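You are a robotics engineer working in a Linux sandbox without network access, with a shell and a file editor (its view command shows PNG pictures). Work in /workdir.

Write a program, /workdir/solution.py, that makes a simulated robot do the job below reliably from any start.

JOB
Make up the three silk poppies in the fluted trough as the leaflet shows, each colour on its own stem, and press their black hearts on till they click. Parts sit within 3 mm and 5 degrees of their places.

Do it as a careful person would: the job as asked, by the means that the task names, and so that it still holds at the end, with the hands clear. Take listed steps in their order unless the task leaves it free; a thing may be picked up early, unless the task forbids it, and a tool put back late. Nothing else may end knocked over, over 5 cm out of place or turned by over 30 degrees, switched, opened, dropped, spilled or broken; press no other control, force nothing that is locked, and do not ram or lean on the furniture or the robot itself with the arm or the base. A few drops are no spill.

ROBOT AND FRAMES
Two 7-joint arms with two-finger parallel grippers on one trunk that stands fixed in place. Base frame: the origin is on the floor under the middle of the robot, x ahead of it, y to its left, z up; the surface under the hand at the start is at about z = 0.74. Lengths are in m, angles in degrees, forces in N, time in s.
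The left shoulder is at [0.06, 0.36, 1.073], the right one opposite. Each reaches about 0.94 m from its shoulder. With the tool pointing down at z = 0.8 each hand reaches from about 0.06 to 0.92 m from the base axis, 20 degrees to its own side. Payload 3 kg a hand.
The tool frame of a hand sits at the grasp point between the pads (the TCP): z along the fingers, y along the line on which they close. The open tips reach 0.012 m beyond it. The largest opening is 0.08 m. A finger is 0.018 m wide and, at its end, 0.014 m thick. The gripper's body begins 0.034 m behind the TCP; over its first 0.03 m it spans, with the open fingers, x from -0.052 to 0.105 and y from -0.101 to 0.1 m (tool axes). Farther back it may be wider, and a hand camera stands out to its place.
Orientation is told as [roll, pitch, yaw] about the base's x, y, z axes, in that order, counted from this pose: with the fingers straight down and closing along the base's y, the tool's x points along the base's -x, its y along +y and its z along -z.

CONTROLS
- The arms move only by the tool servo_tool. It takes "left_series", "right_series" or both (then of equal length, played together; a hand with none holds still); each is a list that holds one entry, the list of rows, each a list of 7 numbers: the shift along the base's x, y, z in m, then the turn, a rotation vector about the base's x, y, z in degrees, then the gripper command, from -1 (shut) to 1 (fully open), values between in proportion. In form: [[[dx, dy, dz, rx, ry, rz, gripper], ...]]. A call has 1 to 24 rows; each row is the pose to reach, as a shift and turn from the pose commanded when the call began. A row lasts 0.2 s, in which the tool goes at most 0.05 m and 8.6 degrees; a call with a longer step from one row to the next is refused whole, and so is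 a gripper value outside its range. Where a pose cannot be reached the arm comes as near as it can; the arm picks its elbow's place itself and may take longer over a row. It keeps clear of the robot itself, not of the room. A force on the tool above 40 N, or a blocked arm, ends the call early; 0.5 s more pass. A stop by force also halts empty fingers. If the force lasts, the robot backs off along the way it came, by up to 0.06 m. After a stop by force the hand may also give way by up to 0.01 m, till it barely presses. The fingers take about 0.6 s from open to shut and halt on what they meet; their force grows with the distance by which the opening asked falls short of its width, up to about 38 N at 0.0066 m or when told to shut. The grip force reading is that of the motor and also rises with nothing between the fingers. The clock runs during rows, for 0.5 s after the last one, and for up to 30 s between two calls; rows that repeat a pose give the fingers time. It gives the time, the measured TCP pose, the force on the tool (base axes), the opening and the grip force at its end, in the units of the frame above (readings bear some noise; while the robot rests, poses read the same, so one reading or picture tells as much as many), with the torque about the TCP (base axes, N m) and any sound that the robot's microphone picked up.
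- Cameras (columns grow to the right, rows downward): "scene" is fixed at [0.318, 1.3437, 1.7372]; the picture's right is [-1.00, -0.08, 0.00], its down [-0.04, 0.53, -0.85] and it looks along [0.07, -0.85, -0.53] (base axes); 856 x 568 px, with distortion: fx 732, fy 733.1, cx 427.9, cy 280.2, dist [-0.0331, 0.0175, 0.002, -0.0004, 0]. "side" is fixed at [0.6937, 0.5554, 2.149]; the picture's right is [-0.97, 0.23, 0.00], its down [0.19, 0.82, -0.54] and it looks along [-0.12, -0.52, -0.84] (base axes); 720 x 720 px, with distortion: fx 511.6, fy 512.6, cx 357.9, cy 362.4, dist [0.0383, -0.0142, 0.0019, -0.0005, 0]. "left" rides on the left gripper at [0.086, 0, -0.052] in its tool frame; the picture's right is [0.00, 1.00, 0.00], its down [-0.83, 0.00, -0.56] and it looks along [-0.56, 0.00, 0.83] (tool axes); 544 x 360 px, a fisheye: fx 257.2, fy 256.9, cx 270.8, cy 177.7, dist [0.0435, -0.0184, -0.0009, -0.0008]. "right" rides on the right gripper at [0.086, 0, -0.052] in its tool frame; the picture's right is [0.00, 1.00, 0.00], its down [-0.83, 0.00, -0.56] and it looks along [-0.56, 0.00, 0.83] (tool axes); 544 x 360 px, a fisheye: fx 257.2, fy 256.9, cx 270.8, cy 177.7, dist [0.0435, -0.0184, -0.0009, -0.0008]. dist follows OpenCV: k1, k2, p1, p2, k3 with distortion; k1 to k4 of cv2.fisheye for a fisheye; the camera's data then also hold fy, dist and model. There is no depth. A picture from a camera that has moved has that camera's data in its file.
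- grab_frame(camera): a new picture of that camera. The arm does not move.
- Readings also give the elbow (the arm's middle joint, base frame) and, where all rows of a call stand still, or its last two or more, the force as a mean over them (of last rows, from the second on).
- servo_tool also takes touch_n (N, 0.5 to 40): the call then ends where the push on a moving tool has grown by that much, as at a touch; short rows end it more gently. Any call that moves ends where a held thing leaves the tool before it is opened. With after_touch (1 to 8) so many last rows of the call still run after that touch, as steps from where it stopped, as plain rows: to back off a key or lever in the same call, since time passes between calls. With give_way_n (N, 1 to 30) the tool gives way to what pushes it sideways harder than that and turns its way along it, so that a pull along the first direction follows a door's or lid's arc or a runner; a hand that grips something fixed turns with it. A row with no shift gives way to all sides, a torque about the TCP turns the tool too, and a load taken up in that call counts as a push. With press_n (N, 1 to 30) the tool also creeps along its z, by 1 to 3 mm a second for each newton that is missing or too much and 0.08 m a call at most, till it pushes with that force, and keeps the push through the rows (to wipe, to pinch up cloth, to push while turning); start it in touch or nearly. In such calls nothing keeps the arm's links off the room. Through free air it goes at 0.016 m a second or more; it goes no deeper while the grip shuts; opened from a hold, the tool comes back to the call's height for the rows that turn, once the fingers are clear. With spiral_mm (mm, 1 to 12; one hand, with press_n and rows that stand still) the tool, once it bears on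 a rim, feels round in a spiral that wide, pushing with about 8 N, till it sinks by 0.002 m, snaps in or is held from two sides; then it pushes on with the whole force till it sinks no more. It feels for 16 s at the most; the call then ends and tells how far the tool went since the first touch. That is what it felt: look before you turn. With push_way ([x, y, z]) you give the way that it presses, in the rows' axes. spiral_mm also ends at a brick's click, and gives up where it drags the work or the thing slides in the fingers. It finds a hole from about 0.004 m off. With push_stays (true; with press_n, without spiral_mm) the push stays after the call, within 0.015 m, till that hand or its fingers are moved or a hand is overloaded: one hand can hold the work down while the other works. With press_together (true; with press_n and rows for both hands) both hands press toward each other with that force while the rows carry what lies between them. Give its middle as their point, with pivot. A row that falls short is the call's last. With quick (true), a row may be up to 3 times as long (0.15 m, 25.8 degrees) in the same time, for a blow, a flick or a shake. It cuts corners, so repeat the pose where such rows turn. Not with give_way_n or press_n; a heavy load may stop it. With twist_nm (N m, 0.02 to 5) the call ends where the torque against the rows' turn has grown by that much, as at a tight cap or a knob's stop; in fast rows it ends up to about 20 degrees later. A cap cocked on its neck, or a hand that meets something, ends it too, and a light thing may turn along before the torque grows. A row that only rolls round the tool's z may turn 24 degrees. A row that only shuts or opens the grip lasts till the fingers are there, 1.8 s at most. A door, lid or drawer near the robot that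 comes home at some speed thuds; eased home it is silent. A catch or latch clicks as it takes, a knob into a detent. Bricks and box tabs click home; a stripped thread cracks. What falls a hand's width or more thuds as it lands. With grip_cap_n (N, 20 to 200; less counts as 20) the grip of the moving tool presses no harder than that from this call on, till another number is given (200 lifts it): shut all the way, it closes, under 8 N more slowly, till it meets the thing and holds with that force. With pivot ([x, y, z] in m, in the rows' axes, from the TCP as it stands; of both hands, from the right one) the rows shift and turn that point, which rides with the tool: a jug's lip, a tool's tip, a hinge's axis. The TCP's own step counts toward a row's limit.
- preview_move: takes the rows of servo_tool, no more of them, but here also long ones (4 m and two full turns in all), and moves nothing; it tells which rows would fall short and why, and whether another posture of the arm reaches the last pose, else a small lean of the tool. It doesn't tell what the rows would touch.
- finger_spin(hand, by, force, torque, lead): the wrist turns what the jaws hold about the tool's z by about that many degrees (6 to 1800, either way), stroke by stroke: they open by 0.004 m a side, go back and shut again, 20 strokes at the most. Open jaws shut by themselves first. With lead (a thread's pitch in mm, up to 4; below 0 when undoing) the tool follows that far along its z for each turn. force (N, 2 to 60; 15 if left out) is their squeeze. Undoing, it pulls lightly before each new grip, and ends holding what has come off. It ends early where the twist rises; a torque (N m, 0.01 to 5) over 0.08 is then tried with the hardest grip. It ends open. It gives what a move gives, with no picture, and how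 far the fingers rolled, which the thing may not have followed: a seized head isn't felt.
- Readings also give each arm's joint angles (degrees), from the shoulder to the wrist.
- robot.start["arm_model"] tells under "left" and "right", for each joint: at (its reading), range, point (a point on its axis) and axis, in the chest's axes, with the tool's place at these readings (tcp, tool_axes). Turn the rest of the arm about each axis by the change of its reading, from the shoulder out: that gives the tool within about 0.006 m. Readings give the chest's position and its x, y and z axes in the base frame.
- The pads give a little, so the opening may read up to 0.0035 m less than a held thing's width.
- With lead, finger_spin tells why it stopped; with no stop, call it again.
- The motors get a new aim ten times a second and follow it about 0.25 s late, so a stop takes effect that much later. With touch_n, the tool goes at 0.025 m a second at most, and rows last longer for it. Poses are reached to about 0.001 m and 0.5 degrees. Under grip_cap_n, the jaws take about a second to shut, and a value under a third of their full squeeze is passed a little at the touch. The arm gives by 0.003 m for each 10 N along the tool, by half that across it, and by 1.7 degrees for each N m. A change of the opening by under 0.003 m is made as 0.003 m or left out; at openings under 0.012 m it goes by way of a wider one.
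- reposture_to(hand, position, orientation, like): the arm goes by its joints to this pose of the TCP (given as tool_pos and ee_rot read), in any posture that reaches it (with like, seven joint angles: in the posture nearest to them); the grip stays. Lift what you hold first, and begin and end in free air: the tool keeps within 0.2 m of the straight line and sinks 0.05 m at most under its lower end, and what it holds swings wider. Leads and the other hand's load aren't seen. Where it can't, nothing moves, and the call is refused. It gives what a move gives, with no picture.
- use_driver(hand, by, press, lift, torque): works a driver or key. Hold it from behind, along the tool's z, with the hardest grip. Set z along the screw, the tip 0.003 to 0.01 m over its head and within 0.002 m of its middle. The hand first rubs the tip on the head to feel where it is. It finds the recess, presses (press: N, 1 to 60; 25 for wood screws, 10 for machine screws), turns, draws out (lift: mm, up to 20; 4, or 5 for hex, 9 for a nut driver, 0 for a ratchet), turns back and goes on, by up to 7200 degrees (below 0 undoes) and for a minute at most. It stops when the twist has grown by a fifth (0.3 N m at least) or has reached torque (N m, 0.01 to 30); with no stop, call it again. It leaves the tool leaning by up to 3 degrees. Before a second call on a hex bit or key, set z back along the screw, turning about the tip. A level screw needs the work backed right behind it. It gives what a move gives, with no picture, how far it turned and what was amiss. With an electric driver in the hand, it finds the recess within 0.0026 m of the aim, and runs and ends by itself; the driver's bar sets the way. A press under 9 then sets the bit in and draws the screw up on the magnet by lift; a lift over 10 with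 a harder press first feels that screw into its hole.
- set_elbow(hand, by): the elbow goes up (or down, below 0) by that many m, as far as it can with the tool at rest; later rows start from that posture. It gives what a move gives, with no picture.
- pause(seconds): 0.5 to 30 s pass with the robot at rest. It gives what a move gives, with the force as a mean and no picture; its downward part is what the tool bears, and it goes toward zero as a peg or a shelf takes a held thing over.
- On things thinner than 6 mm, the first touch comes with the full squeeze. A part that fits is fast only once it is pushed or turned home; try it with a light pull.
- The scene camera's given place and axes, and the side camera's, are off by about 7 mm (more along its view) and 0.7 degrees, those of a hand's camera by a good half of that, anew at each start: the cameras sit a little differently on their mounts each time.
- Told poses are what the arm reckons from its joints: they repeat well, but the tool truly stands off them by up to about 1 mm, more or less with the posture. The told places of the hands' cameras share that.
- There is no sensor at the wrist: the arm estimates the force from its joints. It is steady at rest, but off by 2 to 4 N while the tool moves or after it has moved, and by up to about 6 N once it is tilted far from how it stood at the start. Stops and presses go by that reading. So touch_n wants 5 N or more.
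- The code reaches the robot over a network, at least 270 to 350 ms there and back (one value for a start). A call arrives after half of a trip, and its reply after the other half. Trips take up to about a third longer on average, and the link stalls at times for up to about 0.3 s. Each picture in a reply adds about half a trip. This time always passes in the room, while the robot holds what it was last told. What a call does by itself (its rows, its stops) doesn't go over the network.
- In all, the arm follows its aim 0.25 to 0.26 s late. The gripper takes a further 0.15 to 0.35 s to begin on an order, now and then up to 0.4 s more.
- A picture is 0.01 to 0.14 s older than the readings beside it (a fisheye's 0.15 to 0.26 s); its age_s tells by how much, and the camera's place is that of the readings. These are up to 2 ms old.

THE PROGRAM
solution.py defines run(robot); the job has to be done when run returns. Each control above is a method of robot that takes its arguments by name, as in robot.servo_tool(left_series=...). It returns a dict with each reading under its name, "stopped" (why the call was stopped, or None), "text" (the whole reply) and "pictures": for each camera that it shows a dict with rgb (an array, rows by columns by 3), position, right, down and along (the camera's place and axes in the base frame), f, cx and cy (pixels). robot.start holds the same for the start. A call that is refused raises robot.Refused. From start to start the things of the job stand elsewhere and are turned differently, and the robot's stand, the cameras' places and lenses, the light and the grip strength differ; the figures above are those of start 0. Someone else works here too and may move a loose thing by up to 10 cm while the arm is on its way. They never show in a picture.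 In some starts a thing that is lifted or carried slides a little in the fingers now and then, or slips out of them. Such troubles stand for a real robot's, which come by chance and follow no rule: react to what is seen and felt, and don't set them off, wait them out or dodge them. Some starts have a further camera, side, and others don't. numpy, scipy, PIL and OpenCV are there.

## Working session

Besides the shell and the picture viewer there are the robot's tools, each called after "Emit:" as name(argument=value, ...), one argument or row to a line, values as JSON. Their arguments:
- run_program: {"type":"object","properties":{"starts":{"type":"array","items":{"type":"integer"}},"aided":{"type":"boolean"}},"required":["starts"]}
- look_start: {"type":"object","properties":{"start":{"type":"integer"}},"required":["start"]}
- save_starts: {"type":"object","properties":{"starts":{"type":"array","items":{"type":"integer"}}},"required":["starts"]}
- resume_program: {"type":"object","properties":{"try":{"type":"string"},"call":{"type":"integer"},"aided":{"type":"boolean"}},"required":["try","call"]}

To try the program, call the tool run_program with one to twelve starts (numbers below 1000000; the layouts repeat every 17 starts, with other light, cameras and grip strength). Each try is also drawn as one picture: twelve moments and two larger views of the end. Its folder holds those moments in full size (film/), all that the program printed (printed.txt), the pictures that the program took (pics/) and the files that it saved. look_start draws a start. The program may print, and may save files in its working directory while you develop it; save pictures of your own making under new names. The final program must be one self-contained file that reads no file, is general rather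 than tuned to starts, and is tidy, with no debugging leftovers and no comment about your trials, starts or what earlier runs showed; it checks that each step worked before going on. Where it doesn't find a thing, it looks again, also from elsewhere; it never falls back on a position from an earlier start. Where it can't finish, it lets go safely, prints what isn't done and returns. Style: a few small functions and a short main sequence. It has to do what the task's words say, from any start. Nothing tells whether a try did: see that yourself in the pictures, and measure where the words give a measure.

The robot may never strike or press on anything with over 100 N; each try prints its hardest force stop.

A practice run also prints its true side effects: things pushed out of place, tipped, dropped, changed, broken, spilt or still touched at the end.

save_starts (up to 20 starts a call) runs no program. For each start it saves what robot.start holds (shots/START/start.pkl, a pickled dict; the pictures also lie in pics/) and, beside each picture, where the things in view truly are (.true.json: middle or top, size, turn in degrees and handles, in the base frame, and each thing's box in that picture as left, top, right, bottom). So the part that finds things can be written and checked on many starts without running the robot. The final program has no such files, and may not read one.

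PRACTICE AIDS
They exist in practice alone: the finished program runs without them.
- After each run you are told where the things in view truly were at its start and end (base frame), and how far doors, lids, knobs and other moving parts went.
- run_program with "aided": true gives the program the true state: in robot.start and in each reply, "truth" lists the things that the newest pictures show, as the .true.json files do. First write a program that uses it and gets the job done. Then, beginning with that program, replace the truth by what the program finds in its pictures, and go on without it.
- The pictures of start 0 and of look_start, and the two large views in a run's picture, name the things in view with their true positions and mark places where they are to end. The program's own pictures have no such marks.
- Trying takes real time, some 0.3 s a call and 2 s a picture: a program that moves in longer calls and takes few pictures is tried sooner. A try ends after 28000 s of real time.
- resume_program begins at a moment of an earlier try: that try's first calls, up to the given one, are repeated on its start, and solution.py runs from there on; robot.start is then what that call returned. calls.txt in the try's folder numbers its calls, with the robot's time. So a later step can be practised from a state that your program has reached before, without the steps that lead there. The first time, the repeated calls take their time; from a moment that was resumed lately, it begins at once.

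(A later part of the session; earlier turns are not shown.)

View /workdir/v/o.png

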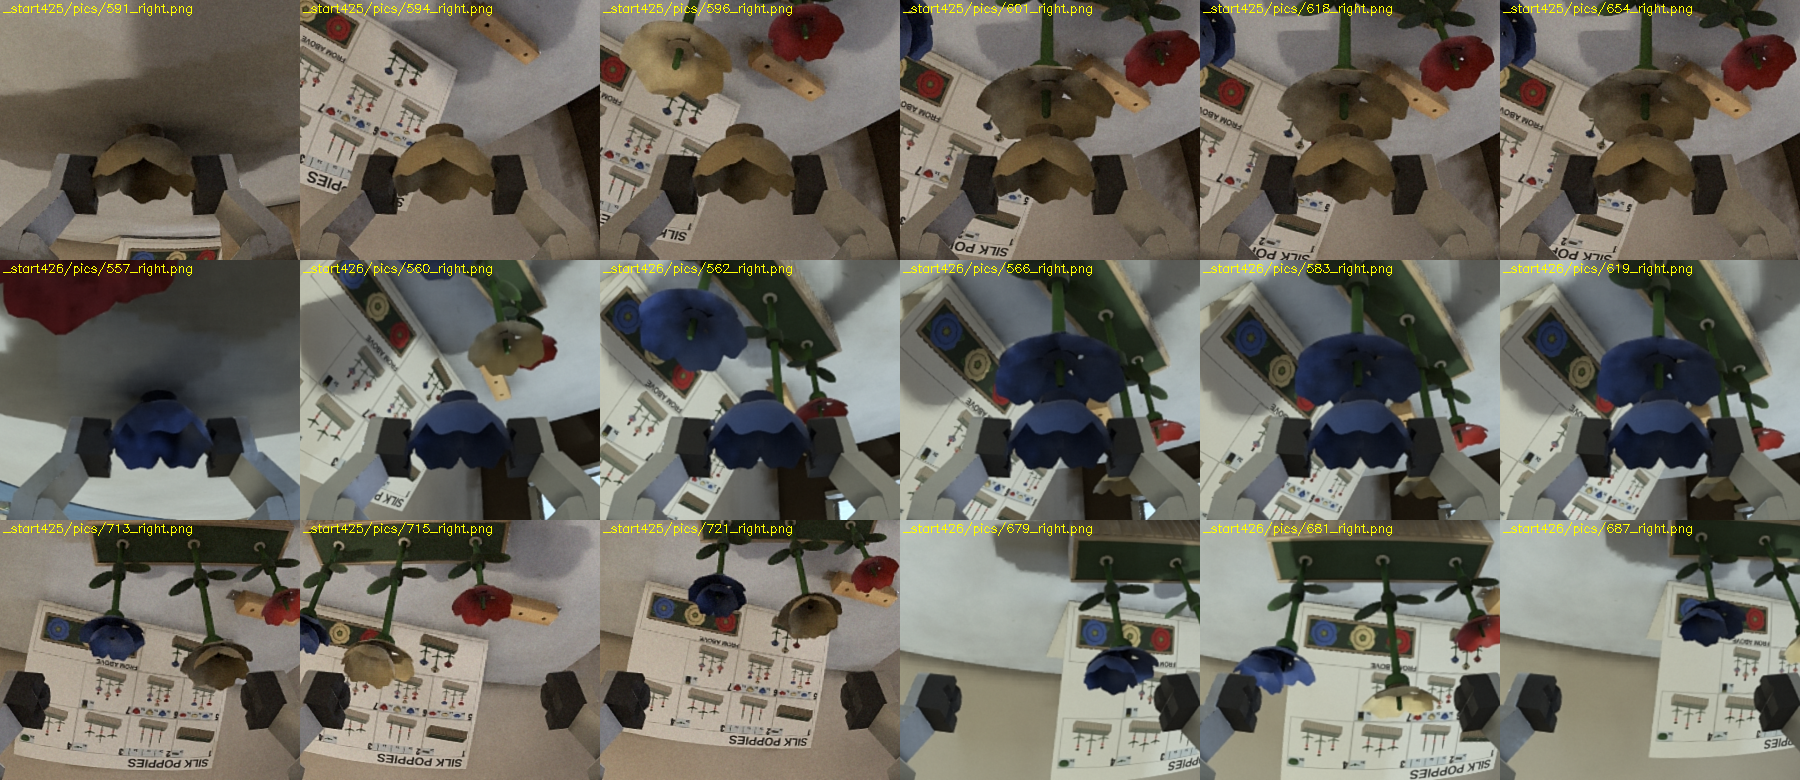

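```bash
cd /workdir && ls && wc -l src/* && cat mk.sh
```

```text
__pycache__
ba.py
bak
base.py
cat.py
clean.py
dbg.py
dev.py
e1.py
e2.py
e3.py
e4.py
e5.py
endpics.py
ev.py
foamcases.pkl
geo.py
ik.py
lay.py
leaflets.pkl
lg.sh
lib0.py
load.py
mk.sh
mkres.py
mont.py
mounts.pkl
o1.txt
o2.txt
petal.pkl
petal2.pkl
pics
runs
shapefit.py
shots
shw.py
sil.py
simplan.py
solution.py
src
st.py
start0
sub.py
sv.py
t.py
t1.py
t10.py
t11.py
t12.py
t13.py
t14.py
t15.py
t16.py
t17.py
t18.py
t19.py
t2.py
t20.py
t21.py
t22.py
t23.py
t24.py
t25.py
t26.py
t27.py
t28.py
t29.py
t3.py
t30.py
t31.py
t32.py
t33.py
t34.py
t35.py
t36.py
t37.py
t38.py
t39.py
t4.py
t40.py
t5.py
t6.py
t7.py
t8.py
t9.py
t_exp.py
tcp.py
tr.py
v
vf.py
wrapl.py
x1.py
x2.py
x3.py
x4.py
x5.py
x6.py
x7.py
x8.py
x9.py
xr.py
   83 src/a_geometry.py
  139 src/b_shapes.py
  157 src/c_camera.py
  129 src/d_survey.py
  151 src/e_arm.py
  244 src/f_bench.py
  232 src/g_plan.py
  412 src/h_work.py
  141 src/j_job.py
 1688 total
#!/bin/sh
cd /workdir; cat src/[a-y]_*.py > clean.py
if [ "$1" = final ]; then cp clean.py solution.py; else cat clean.py dev.py $1 > solution.py; fi
python3 -m py_compile solution.py && wc -l clean.py
```

```bash
cd /workdir && cat src/h_work.py
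```

```text
# ---------------------------------------------------------------- taking and placing

PECKS = sorted(((1.2 * ahead + 0.6 * (across % 2), 1.04 * across) for ahead in range(-4, 5) for across in range(-2, 3)),
               key=lambda offset: np.hypot(offset[0], 1.8 * offset[1]))  # ahead and across, in mm
SLIDES = sorted((np.array([x, y, 0]) / 100 for x in range(-12, 5, 2) for y in range(-14, 15, 2) if x or y),
                key=np.linalg.norm)


def look_at(bench, arm, site, tool):
    """Three views of a site: from high above, and from either side of the way down to it."""
    views = []
    for lookout in site.lookouts(arm, tool):
        travel(bench, arm, lookout, None if arm.held else site.opening(tool))
        views.append(arm.look())
    return views


def best_fit(views, thing, pose, spread):
    """Petals are nearly alike, so each of the five is tried in front."""
    turns = spins(pose, 360, 72) if thing.shape.spin == 72 else [pose]
    return max((fit(views, thing, turn, spread) for turn in turns), key=lambda result: result[1])


def locate(views, thing, height=3, least=0.4):
    """Finds a thing again near where it was, in close views, to a fraction of a mm."""
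    lean = 2 if "stem" in thing.kind else 0
    yaws = range(-10, 11, 1 if thing.kind == "foam" else 10) if thing.shape.spin else [0]
    turns = [thing.pose @ frame(yaw=yaw) for yaw in yaws]
    pose, _ = search(views, thing, turns, grid(13, 1.3))
    pose, _ = search(views, thing, [pose], grid(4, 1, height))
    pose, share = best_fit(views, thing, pose, (3, 3, height, lean, lean, 6 * bool(thing.shape.spin)))
    if share < least:
        raise Trouble(f"the {thing} is not where it was")
    return pose


def best_turn(views, thing, pose, shifts):
    """The pads may turn a thing all the way to its nearest firm grip."""
    yaws = np.arange(-70, 71, 5) if thing.kind == "leaves" else np.arange(-18, 19, 2)
    return search(views, thing, [pose @ frame(yaw=yaw) for yaw in yaws], shifts)[0]


def after_slide(views, thing, pose, swing):
    """The best fit if the thing has slid down or turned between the pads, and swung by up to this angle."""
    is_stem, spin, middle = "stem" in thing.kind, bool(thing.shape.spin), place(pose, UP * thing.shape.hold)
    spread = (0.3, 0.3, 2, 1, 0.3 + swing, 0) if is_stem else (0.6, 0.3, 3, 0.5, 1.5 + swing / 12, 4 * spin)
    drops = np.outer(np.arange(-0.036 if is_stem else -0.016, 0.0021, 0.001), UP)
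    swung = [turned(pose, (0, angle, 0), middle) for angle in set(np.linspace(-swing, swing, 21))]
    pose, _ = search(views, thing, swung, drops)
    pose = best_turn(views, thing, pose, drops / 5) if spin else pose
    return fit(views, thing, fit(views, thing, pose, spread)[0], spread)


def feel_grip(arm, views, just_gripped=False):
    """Measures how the held thing sits in the fingers; a bolder guess has to fit clearly better.
    Spreads count from the hand: ahead, across and up."""
    thing, level = arm.held, tool_frame((0, 0, 0), 0, tilt_of(views[-1].tool))
    views = [view.seen_from(view.tool @ np.linalg.inv(level)) for view in views if abs(view.gap - views[-1].gap) < 0.0004]
    before, is_stem, spin = level @ arm.grip, "stem" in thing.kind, bool(thing.shape.spin)
    if just_gripped:
        spread = (0.3, 1, 0.3, 2, 1, 0) if is_stem else (0.15, 1, 0.7, 0.3, 0.3, 8 * spin)
        pose, share = fit(views, thing, before, spread)
        guesses = [fit(views, thing, best_turn(views, thing, before, grid(0, 1)), spread)] if spin else []
    else:
        spread = (0.3, 0.3, 0.3, 1, 3, 0) if is_stem else (0.03, 0.3, 0.7, 0.3, 0.2, 2 * spin)
        pose, share = fit(views, thing, before, spread)
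        guesses = [after_slide(views, thing, before, swing) for swing in (0, 7 if is_stem else 30)]
    for other, better in guesses:
        if 1 - better < 0.77 * (1 - share):
            pose, share = other, better
    if is_stem and not just_gripped:
        foot = Thing("foot", "green")
        pose, _ = search(views[:1], foot, [pose], np.outer(np.arange(-0.012, 0.012, 0.0005), (1, 0, 0)))
        pose, _ = fit(views[:1], foot, pose, (2, 0.3, 0, 0, 0, 0), (3, 2, 1.5))
    arm.grip = np.linalg.inv(level) @ pose
    return share


def close_on(arm, site, tool, force):
    """Goes down to a thing from over it and grips it."""
    arm.arrive(shifted(tool, UP * site.hover), gap=site.opening(tool))
    arm.arrive(shifted(tool, UP * 0.006), tool, step=0.012)
    arm.squeeze(site.thing, force)


def open_and_rise(arm, rise, by=0.014):
    arm.go(gap=arm.read("finger_gap") + by)
    arm.arrive(shifted(arm.pose, UP * rise), step=0.015)


def slide(bench, shift):
    """Slides the trough over the table. It drags behind and turns a little, so it is looked at before and after."""
    def look_over(tool):
        travel(bench, arm, shifted(tool @ back, UP * 0.07), OPEN)
        return locate([arm.look()], Thing("foam", "green", bench.trough.pose), 0.3, 0.25)

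    room, arm, tool = choose_trough_grip(bench, shift)
    if room < ENOUGH:
        raise Trouble("there is no room to slide the trough")
    back, start = frame((0, 0, -0.06)), bench.trough.pose
    before = look_over(tool)
    tool = before @ np.linalg.inv(start) @ tool
    arm.arrive(tool @ back, tool, step=0.012)
    arm.squeeze(bench.trough, 200)
    arm.go(shifted(tool, shift + 0.005 * unit(shift)), shifted(tool, shift), step=0.005)
    bench.move_trough(shifted(start, shift))
    arm.go(gap=OPEN)
    arm.go(arm.pose @ back, step=0.012)
    bench.move_trough(look_over(shifted(tool, shift)) @ np.linalg.inv(before) @ start)


def make_room(bench, choose, score):
    """Where there is little room, slides the trough aside if that makes for more, and no farther than it takes."""
    here, best = bench.trough.pose, (max(score + 2, ENOUGH), None)
    for shift in SLIDES if score < TIGHT else []:
        if best[0] < 10 and choose_trough_grip(bench, shift)[0] > ENOUGH:
            bench.move_trough(shifted(here, shift))
            best = best_of([best, (choose()[0], shift)])
            bench.move_trough(here)
    if best[1] is not None:
        bench.home = here if bench.home is None else bench.home
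        slide(bench, best[1])
        raise Trouble("the trough was in the way and has been slid aside")


def grasp(bench, choose):
    """Looks closely at the thing that `choose` picks out and grips it; returns the arm, the site and the pose seen."""
    for _ in range(3):
        score, site, arm, tool = choose()
        make_room(bench, choose, score)
        thing = site.thing
        if score < ENOUGH:
            raise Trouble(f"there is no room to take the {thing} to its place")
        views = [view.without(*bench.masks(thing)) if thing.upset else view for view in look_at(bench, arm, site, tool)]
        least = 0.25 if thing.upset or bench.doubts(thing) else 0.4
        with bench.seeking(thing):
            seen = locate(views, thing, least=least)
        floors = STEM_FLOORS if thing.is_stem(lying=False) else [seen[2, 3] if "stem" in thing.kind else TABLE]
        thing.pose = shifted(seen, UP * min(np.subtract(floors, seen[2, 3]), key=abs))
        heading = heading_of(tool) + wrap(yaw_of(seen) - yaw_of(site.pose), 36) * (thing.shape.spin == 360)
        site = Site(bench, thing, thing.pose, along=site.along)
        tool = site.tool(heading, tilt_of(tool))
        if site.room(arm, tool) > 1:
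            close_on(arm, site, tool, 20 if SHAPES[thing.kind].spin else 200)
            arm.held, arm.doubt = thing, False
            return arm, site, seen
    raise Trouble(f"the {thing} lies closer to something than it seemed")


def pick(bench, things, found):
    """Takes up the handiest of these things."""
    lying = things[0].is_stem(lying=True)
    arm, site, seen = grasp(bench, lambda: choose_fetch(bench, things[0]) if lying else choose_grip(bench, things, found))
    view = arm.look()
    arm.grip = np.linalg.inv(view.tool) @ seen
    arm.grip[1, 3] -= place(arm.grip, (site.along, 0, arm.held.shape.hold))[1]
    if not lying:
        feel_grip(arm, [view], just_gripped=True)
    arm.sag = (view.tool @ arm.grip - site.pose)[2, 3]
    arm.arrive(shifted(arm.pose, UP * site.hover), step=0.015)


def examine(bench, thing):
    """Looks from close by how a part lies that may have fallen over; after a look in vain, less fussily."""
    _, site, arm, tool = choose_view(bench, thing)
    seed, least = np.append(site.pose[:2, 3], thing.pose[2, 3]), max(0.8 - 0.15 * bench.doubts(thing), 0.45)
    with bench.seeking(thing):
        views = [view.without(*bench.masks(thing)) for view in look_at(bench, arm, site, tool)]
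        score, pose, shape = best_of((score + share, pose, model.shape) for model in attitudes(thing)
                                     for score, share, pose in [lay_over(views, model, seed)])
        if score < least:
            raise Trouble(f"the {thing} is not where it seemed to be")
    thing.pose, thing.shape, thing.upset = pose, shape, bool(shape.fall)


def pick_fallen(bench, thing):
    """Takes up a part that has fallen over, so that it can be put down more upright."""
    arm, site, _ = grasp(bench, lambda: choose_righting(bench, thing))
    arm.grip, arm.sag, arm.doubt = righted_grip(thing, arm.pose), 0, "stem" not in thing.kind
    thing.shape = thing.shape.righted
    arm.arrive(shifted(arm.pose, UP * site.hover), step=0.01)


def mouth(bench, site, views):
    """The point at which the held thing's foot has to enter: a hole's middle, or the top of a stem."""
    kind, flower = site.thing.kind, site.flower
    if "stem" in kind:
        target = Thing("eyelet", "white", frame(bench.hole(flower.along)))
    else:
        in_red = flower.colour == "red" and kind in ("cup", "heart")
        target = Thing(f"tip for {kind}", "not red" if in_red else "deep green", frame(flower.top()))
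    return np.append(locate(views, target, 0.3 if "stem" in kind else 3, 0.18)[:2, 3], target.pose[2, 3])


def aim(bench, arm, site, pose, depth):
    """Brings the held thing just over its place; returns the tool's pose at which it is about to enter."""
    tool, foot_views = pose @ np.linalg.inv(arm.grip), []
    if "stem" in arm.held.kind:  # its foot shows only against the table, not against the foam
        travel(bench, arm, arm.within(shifted(tool, bench.trough.pose[:3, :3] @ (0, -0.085, site.hover))))
        foot_views.append(arm.look())
        feel_grip(arm, foot_views)
        tool = pose @ np.linalg.inv(arm.grip)
    views = look_at(bench, arm, site, tool)
    for closer in (True, False):
        share = feel_grip(arm, foot_views + views)
        entry = mouth(bench, site, [without_held(view, arm) for view in views]) + UP * arm.sag
        tool = frame(entry, yaw_of(pose)) @ np.linalg.inv(arm.grip)
        if share < 0.2 or arm.clearance(shifted(tool, -UP * depth), site.opening(tool), site.points) < 0.001:
            arm.doubt = True
            raise Trouble(f"the {arm.held} sits too badly in the fingers")
        if closer:
            arm.arrive(shifted(tool, UP * (site.hover - depth)), shifted(tool, UP * 0.008), step=0.02)
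            views.append(arm.look())
    return tool


def peck(arm, tool, depth, offsets):
    """Dips the held thing into its place, trying round about where it meets a rim; tells whether it went in.
    Leaves also have to get past the shoulder under the stem's tip."""
    enough = depth - 0.0013 if arm.held.kind == "leaves" else depth / 2
    for ahead, across in offsets:
        start = shifted(tool, frame(yaw=heading_of(tool))[:3, :3] @ (ahead, across, 0) / 1000)
        arm.arrive(shifted(start, UP * 0.004))
        arm.go(shifted(start, -UP * 0.0045), step=0.004)
        lag = arm.lag()
        if lag < 0.0022 and depth > 0.005:
            arm.go(shifted(start, -UP * depth), step=0.005, touch_n=9)
        if lag < 0.0022 and start[2, 3] - arm.read("tool_pos")[2] > enough:
            return True
        arm.go(shifted(start, UP * (0.004 if lag < 0.007 else 0.016)))
        if lag > 0.007:
            break
    return False


def thread(bench, arm, site, pose):
    """Puts the held part on its stem, or the held stem in its hole. A stem swings in the fingers when it meets
    a rim, so it is measured anew after each dip; leaves have the least play, so their dips lie closer together."""
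    is_stem = "stem" in arm.held.kind
    depth = HOLE_DEPTH - 0.001 if is_stem else CARRY[arm.held.kind]
    rounds = ([0.62 * np.array(PECKS[:count]) for count in (9, 25)] if arm.held.kind == "leaves"
              else [PECKS[:3], PECKS[:9], PECKS[:19]])
    for offsets in [[offset] for offset in PECKS[:9]] if is_stem else rounds:
        if peck(arm, aim(bench, arm, site, pose, depth), depth, offsets):
            return
    arm.doubt = True
    raise Trouble(f"the {arm.held} does not go in")


def set_down(bench, arm, site, pose):
    """Stands the held part on the table."""
    travel(bench, arm, shifted(pose @ np.linalg.inv(arm.grip), UP * site.hover))
    if not arm.held.upset:
        feel_grip(arm, [arm.look()])
    tool = shifted(pose @ np.linalg.inv(arm.grip), UP * (arm.sag + 0.0005))
    arm.go(shifted(tool, UP * 0.015), tool, step=0.005, touch_n=9)


def put(bench, arm, found):
    """Leaves what the arm holds at the best of these places; returns that site.
    A part that slips out right over its place may well have landed there."""
    thing, (site, pose) = arm.held, choose_drop(arm, found)
    try:
        (thread if site.flower else set_down)(bench, arm, site, pose)
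    except Trouble:
        if arm.grips(thing) or np.linalg.norm((arm.pose @ arm.grip - pose)[:2, 3]) > 0.01:
            raise
        thing.upset = True
    thing.pose, arm.held = shifted(arm.pose @ arm.grip, -UP * arm.sag), None
    open_and_rise(arm, site.hover, 0.007 if thing.kind == "heart" else 0.014)
    return site


# ---------------------------------------------------------------- checking and finishing

LEAN, ASKEW = 0.0025, {"leaves": 2, "ring": 3, "cup": 3.5}  # what is let pass


def look_from_front(bench, point, rise=0.1):
    """Two views of a point of a poppy, steep enough to show it against the table rather than the leaflet."""
    arm = min(bench.arms, key=lambda arm: np.linalg.norm(arm.pose[:3, 3] - point) + (arm.sign * point[1] < -0.1))
    heading, views = yaw_of(bench.trough.pose) + 90, []
    for aside in (0.055 * arm.sign, -0.055 * arm.sign):
        travel(bench, arm, arm.within(tool_frame(place(frame(point, heading), (-0.09, aside, rise)), heading, 15)), OPEN)
        views.append(arm.look())
    return views


def seat_views(bench, flower, part, kind):
    """Looks from one height after another whether the part is in this kind's seat; if so, yields how it is turned."""
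    seat = frame((*part.pose[:2, 3], flower.seat(kind)), yaw_of(part.pose))
    model, proud = (Thing("crown", "yellow"), 0.003) if part.kind == "heart" else (part, 0)
    for rise in (0.055, 0.03, 0.1) if part.kind == "cup" else (0.1, 0.06, 0.14):
        views = look_from_front(bench, place(seat, UP * part.shape.hold), rise)
        turns = spins(shifted(seat, UP * proud), model.shape.spin, 6)
        pose, _ = search(views, model, turns, grid(4, 1.3, 8 if proud else 4))
        pose, share = best_fit(views, model, pose, (2, 2, 3, 1, 1, 5 * bool(model.shape.spin)))
        if share > 0.35 and abs(pose[2, 3] - seat[2, 3] - proud) < 0.005 + proud:
            part.pose = frame(seat[:3, 3], yaw_of(pose))
            yield yaw_of(pose)


def sits(bench, flower, part, kind):
    return next(seat_views(bench, flower, part, kind), None) is not None


def find_turn(bench, flower, part):
    """By how much a part has to be turned to stand as the leaflet shows. A cup hardly shows against its ring,
    so one that seems askew is looked at again."""
    turns = []
    for yaw in seat_views(bench, flower, part, part.kind):
        turns.append(wrap(bench.leaflet_yaw(part) - yaw, part.shape.spin))
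        if part.kind != "cup" or abs(np.median(turns)) <= ASKEW["cup"]:
            break
    if not turns:
        raise Trouble(f"the {part} is not to be seen in its place")
    return np.median(turns)


def site_on(bench, flower, part):
    """A part of a poppy is gripped a little higher than on the table, to keep the fingertips off the one below."""
    return Site(bench, part, shifted(part.pose, UP * 0.003), skip=flower.parts, flower=flower)


def turn_part(bench, site, angle):
    """Grips a part of a poppy and turns it a little; returns the arm."""
    arm, tool = site.handiest(bench.arms, upright=0.2, turn=angle)
    end = turned(tool, UP * angle, site.pose[:3, 3])
    if min(site.room(arm, tool), site.room(arm, end)) < 1:
        raise Trouble(f"there is no room to grip the {site.thing}")
    travel(bench, arm, shifted(tool, UP * site.hover), site.opening(tool))
    close_on(arm, site, tool, 20)
    arm.go(end)
    return arm


def lift_off(bench, flower, part):
    """Takes a part off its stem again, to be gripped anew on the table."""
    arm = turn_part(bench, Site(bench, part, part.pose, skip=flower.parts, flower=flower), 0)
    arm.held, arm.grip, arm.sag, arm.doubt = part, np.linalg.inv(arm.pose) @ part.pose, 0, True
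    arm.arrive(shifted(arm.pose, UP * HOVER), step=0.01)


def press_heart(bench, flower, lean):
    """Bears on the heart with the edge of the shut fingertips, draws the poppy back by its lean, and presses on,
    a few newtons at a time, till the heart clicks."""
    heart = flower.parts[-1]
    site = site_on(bench, flower, heart)
    arm, tool = site.handiest(bench.arms)
    heart.pose[:2, 3] = locate(look_at(bench, arm, site, tool), Thing("crown", "yellow", heart.pose), least=0.25)[:2, 3]
    _, tool = site.handiest([arm], upright=0.5)
    edge = (np.interp(tilt_of(tool), (0, 10), (0, 0.007)), 0, 0.012)
    tool[:3, 3] = place(heart.pose, UP * heart.shape.height) - tool[:3, :3] @ edge
    travel(bench, arm, shifted(tool, UP * 0.04))
    arm.arrive(shifted(tool, UP * 0.035), gap=0, grip_cap_n=200)
    arm.arrive(shifted(tool, UP * 0.012), step=0.01)
    rest, snaps = arm.read("ft_force")[2], arm.snaps
    for depth in np.arange(-0.003, 0.025, 0.002):
        arm.go(shifted(tool, -UP * depth), step=0.004)
        bears = arm.lag() > 0.0015
        if bears and lean.any():
            tool, lean = shifted(tool, -lean), 0 * lean
            arm.go(shifted(tool, -UP * depth), step=0.002)
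        flower.clicked |= arm.snaps > snaps
        if (flower.clicked and not lean.any()) or arm.read("ft_force")[2] - rest > 30:
            break
    arm.go(shifted(tool, UP * 0.006), step=0.003)
    arm.go(shifted(tool, UP * 0.04), step=0.01)
    flower.clicked |= arm.snaps > snaps


def find_lean(bench, flower):
    """How far the poppy's heart stands from over its hole. Both are looked at alike, so the camera's errors cancel."""
    heart, hole = flower.parts[-1], bench.hole(flower.along)
    foot = locate(look_from_front(bench, hole), Thing("eyelet", "white", frame(hole)), least=0.25)[:3, 3]
    crown = Thing("crown", "yellow", heart.pose)
    lean = (locate(look_from_front(bench, place(heart.pose, UP * 0.021)), crown, least=0.25)[:3, 3] - foot) * [1, 1, 0]
    for part in flower.parts:
        part.pose[:2, 3] = (foot + lean * (part.pose[2, 3] - foot[2]) / (heart.pose[2, 3] - foot[2]))[:2]
    return lean


def blade_sweep(leaves, turn, farther, ahead):
    """The poses in which a corner of the shut fingertips, pointing `ahead`, pushes a blade round by this angle."""
    last, way, poses = ahead + wrap(yaw_of(leaves.pose) + turn + 90 - ahead, 180), np.sign(turn), []
    for push in last + way * np.linspace(-abs(turn) - 18, farther, 3 + int(abs(turn)) // 10):
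        tool = tool_frame(place(frame(leaves.pose[:3, 3], push), (-0.0064, -0.019 * way, 0.012)), ahead + 180, LAID_LOW)
        poses.append(tool @ frame((0, 0.014 * np.clip((push - ahead) / 5, -1, 1), -0.012)))
    back = frame(yaw=ahead)[:3, :3] @ (-0.05, 0, 0)
    return [shifted(poses[0], back), *poses, shifted(poses[-1], back)]


def push_leaves(bench, flower, turn, farther):
    """Under the petals there is no room to grip the leaves, so they are turned from the front, with the hand laid low."""
    leaves, ahead = flower.parts[1], yaw_of(bench.trough.pose) + 90
    points = bench.points(leaves)

    def room(arm, heading):
        sweep = blade_sweep(leaves, turn, farther, heading)
        return min(min(arm.clearance(pose, 0, points), arm.slack(pose) / 2, arm.outward(pose) / 35) for pose in sweep)

    arm, heading = max(itertools.product(bench.arms, ahead + np.arange(-30, 31, 5)), key=lambda choice: room(*choice))
    if room(arm, heading) < 0.001:
        raise Trouble("there is no room to turn the leaves")
    sweep = blade_sweep(leaves, turn, farther, heading)
    front = tool_frame(place(frame(leaves.pose[:3, 3], heading), (-0.15, 0, 0.08)), heading + 180, -20)
    travel(bench, arm, front, 0)
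    arm.arrive(sweep[0], sweep[1], step=0.012)
    arm.arrive(*sweep[2:-1], step=0.002)
    arm.arrive(sweep[-1], front, step=0.012)
```

```bash
cd /workdir && cat src/j_job.py
```

```text
# ---------------------------------------------------------------- the job

def lift_clear(bench):
    """Frees the hands after a mishap and lifts them a little."""
    for arm in bench.arms:
        if arm.held and not arm.grips(arm.held):
            arm.held.upset, arm.held = True, None
        if not arm.held and arm.gap == 0:
            arm.go(gap=arm.read("finger_gap") + 0.014)
        if arm.pose[2, 3] < 1:
            away = UP if abs(tilt_of(arm.pose)) < 42 or arm.held else -arm.pose[:3, 2]
            arm.go(arm.within(shifted(arm.pose, away * 0.05)), step=0.015)


def persist(bench, name, action, *arguments, attempts=12):
    """Tries an action till it works, looking the bench over again after each mishap; tells whether it did."""
    for attempt in range(attempts):
        try:
            if bench.mishap:
                lift_clear(bench)
                survey(bench, (0.04, 0, -0.04)[attempt % 3])
            bench.mishap = False
            action(bench, *arguments)
            return True
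        except (Trouble, bench.robot.Refused, ValueError, cv2.error) as trouble:
            bench.mishap = True
            print(f"{name}: {trouble}")
    print(f"Not done: {name}.")
    return False


def next_parts(bench, flower, step):
    """The things from which the flower's next part is to be taken: those that stand, or else one that may have fallen over.
    If there is room to right that one, it is taken up at once."""
    things = bench.in_sight(*flower.needs(step))
    if not all(thing.upset for thing in things):
        return [thing for thing in things if not thing.upset]
    thing = min(things, key=lambda thing: (bench.doubts(thing), thing.shape.fall))
    examine(bench, thing)
    if thing.upset and choose_righting(bench, thing)[0] > TIGHT:
        pick_fallen(bench, thing)
    return [thing]


def carry(bench, flower, step):
    """Takes the flower's next part one leg of its way: to its place, or to where it can be gripped better."""
    things = [bench.holder().held] if bench.holder() else next_parts(bench, flower, step)
    goal, found = ways(bench, flower, things[0])
    if not bench.holder():
        if goal:
            make_room(bench, lambda: [goal_site(bench, flower, things[0]).rooms(bench.arms).max()], found[0][2].max())
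        pick(bench, things, found)
    arm = bench.holder()
    part = arm.held
    if put(bench, arm, [way for way in found if not (arm.doubt and way[0] is goal)] or found) is goal:
        flower.arm, part.shape, part.upset = arm, SHAPES[part.kind], False
        flower.parts.append(part)


def mount(bench, flower, step):
    """Brings a part to its place, and looks whether it has got there. Leaves can get caught on the calyx's seat."""
    for _ in range(7):
        if not flower.has(step):
            carry(bench, flower, step)
    if not flower.has(step):
        raise Trouble("no grip will do")
    part = flower.parts[-1]
    if not sits(bench, flower, part, part.kind):
        if step == "leaves" and sits(bench, flower, part, "calyx"):
            lift_off(bench, flower, part)
        flower.parts.pop().upset = not bench.holder()
        raise Trouble("it is not in its place")


def align(bench, flower):
    """Turns the part that went on last the way that the leaflet shows.
    Leaves lie too low for the hand, but turn with the stem."""
    part = flower.parts[-1]
    for _ in range(6):
        turn = find_turn(bench, flower, part)
        if abs(turn) <= ASKEW[part.kind]:
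            return
        site = site_on(bench, flower, flower.parts[0] if part.kind == "leaves" else part)
        open_and_rise(turn_part(bench, site, np.clip(turn, -30, 30)), site.hover)
    raise Trouble(f"the {part} will not stay turned")


def assemble(bench):
    """Follows the leaflet's steps.
    A part can still creep round on its stem, so it is turned just before the next goes on."""
    for step, flower in itertools.product(STEPS, bench.flowers):
        if flower.parts and flower.parts[-1].kind in ASKEW:
            persist(bench, f"turning the {flower.parts[-1].kind} of the {flower}", align, flower, attempts=2)
        if not persist(bench, f"the {step} of the {flower}", mount, flower, step):
            print("Not done: the parts that come after it.")
            return


def finish(bench, flower):
    """Presses the heart on. The stem has play in its hole and the leaves on the stem, so after that the poppy may have
    to be drawn upright, and its leaves pushed back round; where a push falls short, the next goes farther."""
    turn, farther = 0, 0
    for _ in range(12):
        lean = find_lean(bench, flower)
        upright = np.linalg.norm(lean) < LEAN
        if not (flower.clicked and upright):
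            press_heart(bench, flower, lean * (not upright))
        elif abs(wanted := find_turn(bench, flower, flower.parts[1])) > ASKEW["leaves"] + 1:
            turn, farther = wanted, farther + 0.7 * np.clip(wanted * np.sign(turn), -9, 9)
            push_leaves(bench, flower, turn, np.clip(farther, -12, 15))
        else:
            return
    raise Trouble("it is not quite straight" if flower.clicked else "its heart has not clicked")


def slide_home(bench):
    """Slides the trough back to where it stood."""
    for _ in range(4):
        if bench.home is not None and np.linalg.norm(shift := (bench.home - bench.trough.pose)[:3, 3]) > 0.012:
            slide(bench, shift)


def withdraw(bench):
    """Leaves nothing in the hands and takes them clear."""
    lift_clear(bench)
    if arm := bench.holder():
        put(bench, arm, ways_aside(bench, arm.held))
    for arm in bench.arms:
        travel(bench, arm, rest_pose(arm))


def run(robot):
    bench = Bench(robot)
    if persist(bench, "looking over the bench", survey):
        assemble(bench)
        persist(bench, "sliding the trough back", slide_home, attempts=3)
        for flower in 2 * [flower for flower in bench.flowers if flower.has("heart")]:
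            persist(bench, f"finishing the {flower}", finish, flower, attempts=3)
    persist(bench, "taking the hands clear", withdraw)
```

```bash
cd /workdir && cat src/e_arm.py src/c_camera.py
```

```text
# ---------------------------------------------------------------- the arms

HAND = np.array([[(-0.024, -0.104, -0.05), (0.024, 0.104, -0.034)], [(-0.033, -0.104, -0.115), (0.033, 0.104, -0.05)],
                 [(-0.053, -0.017, -0.082), (-0.03, 0.017, -0.043)], [(0.03, -0.016, -0.096), (0.08, 0.016, -0.063)],
                 [(0.074, -0.016, -0.082), (0.096, 0.016, -0.047)], [(0.09, -0.016, -0.082), (0.112, 0.016, -0.058)],
                 [(-0.05, -0.05, -0.29), (0.05, 0.05, -0.105)]])
HAND_CORNERS = np.concatenate([corners(box) for box in HAND])
FOREARM = np.array([(back, side * out, radius) for side in (1, -1) for back, out, radius in
                    ((0, 0, 0.06), (0, 0.08, 0.055), (0.08, 0.07, 0.045), (0.15, 0.04, 0.055), (0.22, 0, 0.06))])
OPEN, REACH = 0.08, 0.716


class Arm:
    """`pose` is where the tool was last sent, `held` what it holds and `grip` that thing's pose in the tool's frame.
    `sag` is how much too high the camera sees the held thing, `doubt` is set when the grip has proved no good,
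    and `snaps` counts the clicks heard."""

    def __init__(self, robot, side):
        self.robot, self.side, self.reply = robot, side, robot.start
        self.sign = 1 if side == "left" else -1
        self.shoulder = np.add(robot.start["chest position"], (0.06, 0.36 * self.sign, 0))
        self.pose, self.gap, self.held, self.grip = self.measured(), OPEN, None, None
        self.mount, self.white, self.sag, self.doubt, self.snaps = np.eye(4), None, 0, False, 0

    def read(self, name):
        return np.array(self.reply[f"{self.side}_{name}"])

    def measured(self):
        pose = frame(self.read("tool_pos"), pitch=180)
        turn = Rotation.from_euler("xyz", self.read("ee_rot"), degrees=True)
        return turned(pose, turn.as_rotvec(degrees=True), pose[:3, 3])

    def heading(self, tool):
        """The hand's heading, counted the way round that this arm's last joint can turn."""
        return wrap(heading_of(tool) + 55 * self.sign) - 55 * self.sign

    def path(self, stops, step):
        """The poses on straight lines from here through these stops."""
        poses = []
        for start, end in zip((self.pose, *stops), stops):
            headings, shift = (self.heading(start), self.heading(end)), (end - start)[:3, 3]
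            first, last = (frame(yaw=-heading) @ shifted(pose, -pose[:3, 3])
                           for heading, pose in zip(headings, (start, end)))
            turn = turn_between(first, last)
            count = int(max(np.linalg.norm(shift) / step, np.hypot(np.ptp(headings), np.linalg.norm(turn)) / 7)) + 1
            poses += [frame(start[:3, 3] + share * shift, np.interp(share, (0, 1), headings))
                      @ turned(first, turn * share, np.zeros(3)) for share in np.arange(1, count + 1) / count]
        return poses

    def go(self, *stops, gap=None, step=0.035, **options):
        """Goes through these poses in straight lines; with none, only works the fingers."""
        self.gap = self.gap if gap is None else min(gap, OPEN)
        poses = self.path(stops, step) or [self.pose] * 2
        for first in range(0, len(poses), 22):
            rows = [[*(pose - self.pose)[:3, 3].tolist(), *turn_between(self.pose, pose).tolist(),
                     float(2 * self.gap / OPEN - 1)] for pose in poses[first:first + 22]]
            self.reply = self.robot.servo_tool(**{f"{self.side}_series": [rows]}, **options)
            self.pose, self.snaps = poses[first + len(rows) - 1], self.snaps + ("snap" in self.reply["text"])
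            if self.reply["stopped"]:
                self.pose = self.measured()
                if "touch_n" not in options or "left the tool" in self.reply["stopped"]:
                    raise Trouble(f"the {self.side} arm stopped: {self.reply['stopped']}")
                return

    def arrive(self, *stops, **options):
        """Goes through free air, and checks that the hand got there with what it holds."""
        self.go(*stops, **options)
        if np.linalg.norm((self.measured() - self.pose)[:3, 3]) > 0.006:
            self.pose = self.measured()
            raise Trouble(f"the {self.side} arm fell short")
        if self.held and not self.grips(self.held):
            raise Trouble(f"the {self.held} has left the fingers")

    def raise_elbow(self):
        """Left to itself the elbow sinks to one side, move by move; at full stretch it may even snap through."""
        joints = self.read("joint angles").tolist()
        if joints[3] < 20:
            self.reply = self.robot.reposture_to(hand=self.side, position=self.read("tool_pos").tolist(),
                                                 orientation=self.read("ee_rot").tolist(),
                                                 like=[*joints[:3], 90, *joints[4:]])
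            self.pose = self.measured()
        sideways = unit(np.cross(UP, self.wrist(self.pose) - self.shoulder))
        if abs((self.read("elbow") - self.shoulder) @ sideways) > 0.06:
            self.reply = self.robot.set_elbow(hand=self.side, by=0.3)

    def squeeze(self, thing, force):
        self.go(gap=0, grip_cap_n=force)
        if abs(self.read("finger_gap") - thing.shape.width) > 0.005:
            raise Trouble(f"the fingers did not close on the {thing}")

    def grips(self, thing):
        return self.read("finger_gap") > max(0.0025, thing.shape.width / 3)

    def lag(self):
        """How far the tool stays above where it was sent."""
        return self.read("tool_pos")[2] - self.pose[2, 3]

    def look(self):
        picture = self.robot.grab_frame(camera=self.side)["pictures"][self.side]
        view = View(picture, self.read("finger_gap"), self.mount, self.white)
        self.pose = view.tool
        return without_hand(view)

    def calibrate(self, views):
        """Learns the camera's colours and true place from its first views, and returns them corrected."""
        self.white = table_colour(views)
        self.mount = camera_mount([View(view.picture, OPEN, self.mount, self.white) for view in views])
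        return [without_hand(View(view.picture, OPEN, self.mount, self.white)) for view in views]

    def wrist(self, tool):
        """The middle of the wrist joint, which stands off the tool's axis toward the shoulder."""
        on_axis = tool[:3, 3] - 0.207 * tool[:3, 2]
        inward = self.shoulder - on_axis
        return on_axis + 0.088 * unit(inward - (inward @ tool[:3, 2]) * tool[:3, 2])

    def twist(self, tool):
        """About where the last joint stands."""
        inward = self.shoulder - tool[:3, 3]
        level = self.heading(tool) - np.degrees(np.arctan2(-inward[1], -inward[0]))
        return self.sign * (level + wrap(np.degrees(np.arctan2(inward @ tool[:3, 1], inward @ tool[:3, 0])) - level))

    def outward(self, tool):
        """The wrist lets the hand lie low only if the fingers point somewhat to the arm's own side;
        this is how much more they do."""
        return self.sign * unit(np.cross(UP, tool[:3, 3] - self.shoulder)) @ tool[:3, 2] - 0.16

    def slack(self, tool):
        """How much farther the arm could stretch at this pose; negative where it doesn't get there."""
        too_low = tilt_of(tool) < -61 and self.outward(tool) < 0
        if too_low or not -200 < self.twist(tool) < 110 or self.sign * tool[1, 3] < -0.24:
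            return -1.0
        return REACH - np.linalg.norm(self.wrist(tool) - self.shoulder)

    def within(self, tool):
        """The pose, drawn in toward the shoulder as far as it takes to reach it."""
        inward = self.shoulder - self.wrist(tool)
        return shifted(tool, unit(inward * [1, 1, 0]) * np.clip(1.2 * (np.linalg.norm(inward) + 0.005 - REACH), 0, 0.15))

    def clearance(self, tool, gap, points):
        """How far hand, camera and forearm keep from the table and from these points."""
        wrist = self.wrist(tool)
        back = unit(self.shoulder + 0.1 * UP - wrist)
        balls = wrist + FOREARM[:, :2] @ np.array([back, unit(np.cross(tool[:3, 2], back))])
        low, high = np.concatenate([HAND, finger_boxes(gap)]).transpose(1, 2, 0)[..., None]
        local = tool[:3, :3].T @ points.T - (tool[:3, 3] @ tool[:3, :3])[:, None]
        local = local[:, None, (np.abs(local[0] - 0.03) < 0.115) & (np.abs(local[1]) < 0.135) & (local[2] < 0.04)]
        from_hand = np.sqrt((np.maximum(np.maximum(low - local, local - high), 0) ** 2).sum(0).min(initial=1))
        from_forearm = (cdist(balls, points[points[:, 2] > wrist[2] - 0.1]).min(1, initial=1) - FOREARM[:, 2]).min()
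        return min(from_hand, from_forearm, 2 * (place(tool, HAND_CORNERS)[:, 2].min() - TABLE))


# ---------------------------------------------------------------- pictures

SWELL = 0.4
CAMERA_AT = np.array([0.0863, 0.0, -0.052])
CAMERA_AXES = np.array([[0, 1, 0], [-0.827, 0, -0.5622], [-0.5622, 0, 0.827]])


def ramp(values, low, high):
    return np.clip((values - low) / (high - low), 0, 1)


class View:
    """A hand camera's picture. `mount` is the camera's offset from its told place, `white` the table's colour."""

    def __init__(self, picture, gap, mount, white):
        self.picture, self.gap, self.white = picture, gap, white
        self.rgb = picture["rgb"].astype(np.float32)
        told = np.array([picture["right"], picture["down"], picture["along"]], float)
        self.tool = np.eye(4)
        self.tool[:3, :3] = Rotation.from_matrix(told.T @ CAMERA_AXES).as_matrix()
        self.tool[:3, 3] = picture["position"] - self.tool[:3, :3] @ CAMERA_AT
        self.camera = np.eye(4)
        self.camera[:3, :3] = CAMERA_AXES.T
        self.camera[:3, 3] = CAMERA_AT
        self.camera = self.tool @ mount @ self.camera
        self.tints = {}
        rows, columns = np.indices(self.rgb.shape[:2])
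        self.clear = (np.hypot(columns - picture["cx"], rows - picture["cy"]) < 272).astype(np.uint8)
        self.clear[:3] = self.clear[-3:] = self.clear[:, :3] = self.clear[:, -3:] = 0

    def seen_from(self, pose):
        """The same view, with coordinates counted in the frame `pose`."""
        view = copy.copy(self)
        view.camera = np.linalg.inv(pose) @ self.camera
        return view

    def without(self, *clouds):
        """The same view, blind where the convex hulls of these points cover it."""
        view = copy.copy(self)
        view.clear = self.clear.copy()
        for points in clouds:
            cv2.fillConvexPoly(view.clear, cv2.convexHull(np.rint(self.project(points)).astype(np.int32)), 0)
        return view

    def project(self, points):
        lens, local = self.picture, (points - self.camera[:3, 3]) @ self.camera[:3, :3]
        radius = np.hypot(local[..., 0], local[..., 1]) + 1e-12
        angle = np.arctan2(radius, local[..., 2])
        bent = angle * np.polyval([*lens["dist"][::-1], 1], np.minimum(angle, 1.25) ** 2)
        return local[..., :2] * (bent / radius)[..., None] * [lens["f"], lens["fy"]] + [lens["cx"], lens["cy"]]

    def sample(self, image, pixels, method=cv2.INTER_LINEAR):
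        grid = pixels.reshape(-1, pixels.shape[-2], 2).astype(np.float32)
        return cv2.remap(image, grid, None, method).reshape(pixels.shape[:-1] + image.shape[2:])

    def sees(self, pixels):
        return self.sample(self.clear, pixels, cv2.INTER_NEAREST)

    def tint(self, colour):
        """How much each pixel looks like this colour (0 to 1), whatever the shade that it lies in."""
        if not self.tints:
            shade = np.log((cv2.GaussianBlur(self.rgb, (0, 0), 0.9) + 4) / (self.white + 4)).astype(np.float32)
            red, blue, light = shade[..., 0] - shade[..., 1], shade[..., 2] - shade[..., 1], shade.mean(-1)
            green = ramp(-red - 0.35 * blue, 0.03, 0.15) * ramp(blue, 0.15, 0.05)
            self.tints.update(
                red=ramp(red, 0.25, 0.5), blue=ramp(blue - red, 0.08, 0.3), green=green,
                cream=ramp(red - blue, 0.17, 0.33) * ramp(red + 0.55 * blue, 0.08, 0.03) * ramp(red, -0.06, 0.02),
                yellow=ramp(-blue, 0.35, 0.65), white=ramp(light, -1.15, -0.8) * (1 - green), dark=ramp(light, -0.3, -1.8),
                black=np.maximum(ramp(light, -0.8, -1.4), ramp(-blue, 0.25, 0.5)))
            self.tints["gold"] = ramp(-blue, 0.3, 0.5) * ramp(np.abs(red + 0.02), 0.22, 0.12)
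            self.tints["not red"] = ramp(red + 0.5 * blue, 0.3, -0.15)
            self.tints["deep green"] = green * ramp(-red - blue, 0.55, 0.75).clip(0.4)
        return self.tints[colour]


def outline(view, shape, pose, fine=4):
    """The model's outline in the picture: its pixels, their outward normals and the model's points there."""
    pixels = view.project(place(pose, shape.points))
    corner = np.floor(pixels.min(0)) - 2
    canvas = np.zeros(((pixels.max(0) - corner + 3) * fine).astype(int)[::-1], np.uint8)
    for quad in np.rint((pixels - corner) * fine * 16).astype(np.int32)[shape.quads]:
        cv2.fillConvexPoly(canvas, quad, 1, cv2.LINE_8, 4)
    loops = [loop[:, 0] / fine + corner for loop in cv2.findContours(canvas, cv2.RETR_EXTERNAL, cv2.CHAIN_APPROX_NONE)[0]]
    along = np.concatenate([unit(ndimage.gaussian_filter1d(loop, fine, 0, 1, mode="wrap"))[::6] for loop in loops])
    contour = np.concatenate([ndimage.gaussian_filter1d(loop, fine / 2, 0, mode="wrap")[::6] for loop in loops])
    return contour, along[:, ::-1] * [-1, 1], shape.points[cKDTree(pixels).query(contour)[1]]


def edges(view, colour, pixels, normals, reach):
    """How far along each normal the thing's colour ends in the picture, and how sure that is."""
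    steps = np.arange(-reach - 2, reach + 2.1, 0.25)
    lines = np.array([pixels[:, None] + steps[:, None] * normals[:, None] + side * normals[:, None, ::-1] * [-1, 1]
                      for side in (-1, 0, 1)])
    profile = view.sample(view.rgb, lines, cv2.INTER_CUBIC).mean(0)
    slope = 4 * np.linalg.norm(ndimage.gaussian_filter1d(profile, 2.5, 1, 1, mode="nearest"), axis=2)
    tint = view.sample(view.tint(colour), lines).mean(0)
    ends = np.maximum(tint[:, :-16] - tint[:, 16:], 0) * view.sees(lines).min(0)[:, 8:-8]
    before, here, after = slope[:, 7:-9], slope[:, 8:-8], slope[:, 9:-7]
    sure = (here >= before) * (here >= after) * ramp(here, 1, 7) * ramp(ends, 0, 0.5)
    best = np.arange(len(pixels)), np.argmax(sure * np.sqrt(here) * np.exp(-0.5 * (steps[8:-8] / reach) ** 2), 1)
    bend = np.minimum(before[best] - 2 * here[best] + after[best], -1e-6)
    return steps[8:-8][best[1]] + 0.125 * (before[best] - after[best]) / bend * (sure[best] > 0), sure[best]


def fit(views, thing, pose, spread, reaches=(6, 3, 2, 1.5)):
    """Moves the thing's model from `pose` onto its edges; returns the pose and the share of the outline that fits.

    `spread` tells how far it may be off: along x, y, z (mm) and about them (degrees). A seventh unknown takes up
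    how much blur makes the thing look thicker or thinner."""
    scale = np.array(spread) * [1e-3, 1e-3, 1e-3, 1, 1, 1]
    middle = place(pose, UP * thing.shape.hold)

    def moved(change):
        return shifted(turned(pose, (change * scale)[3:], middle), (change * scale)[:3])

    change = np.zeros(6)
    for reach in reaches:
        now, nudged, rows = moved(change), [moved(change + nudge) for nudge in 1e-3 * np.eye(6)], []
        for view in views:
            pixels, normals, points = outline(view, thing.shape, now)
            motion = np.array([view.project(place(other, points)) for other in nudged]) - view.project(place(now, points))
            rows.append(np.c_[1e3 * (motion * normals).sum(2).T, np.full(len(pixels), SWELL),
                              *edges(view, thing.colour, pixels, normals, reach), view.sees(pixels)])
        rows = np.concatenate(rows)
        slopes, offsets, sure, seen = rows[:, :7], *rows[:, 7:].T
        weights = sure
        for _ in range(8):
            step = np.linalg.solve(slopes.T @ (slopes * weights[:, None]) + np.eye(7),
                                   slopes.T @ (weights * offsets) - [*change, 0])
            misses = offsets - slopes @ step
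            weights = sure / (1 + (misses / (0.3 * reach)) ** 2)
        change += step[:6]
    return moved(change), np.sum((np.abs(misses) < 0.8) & (sure > 0.2)) / max(seen.sum(), 20)


def grid(radius, step, depth=0):
    across, down = (np.arange(-(size // step), size // step + 1) * step / 1000 for size in (radius, depth))
    return np.stack(np.meshgrid(across, across, down), -1).reshape(-1, 3)


def search(views, thing, poses, shifts):
    """Of these poses and shifts, the one at which the thing's colour best ends at its outline, and how well."""
    found = []
    for pose in poses:
        total, seen = np.zeros((2, len(shifts)))
        for view in views:
            pixels, normals, points = outline(view, thing.shape, pose, fine=2)
            points = place(pose, points)
            pixels = pixels + view.project(points + shifts[:, None]) - view.project(points)
            inner, outer, tint = pixels - 1.3 * normals, pixels + 2.5 * normals, view.tint(thing.colour)
            visible = view.sees(inner) * view.sees(outer)
            total += ((view.sample(tint, inner) - view.sample(tint, outer)) * visible).sum(1)
            seen += np.maximum(visible.sum(1), len(points) / 3)
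        found.append((shifted(pose, shifts[np.argmax(total / seen)]), np.max(total / seen)))
    return max(found, key=lambda pair: pair[1])
```

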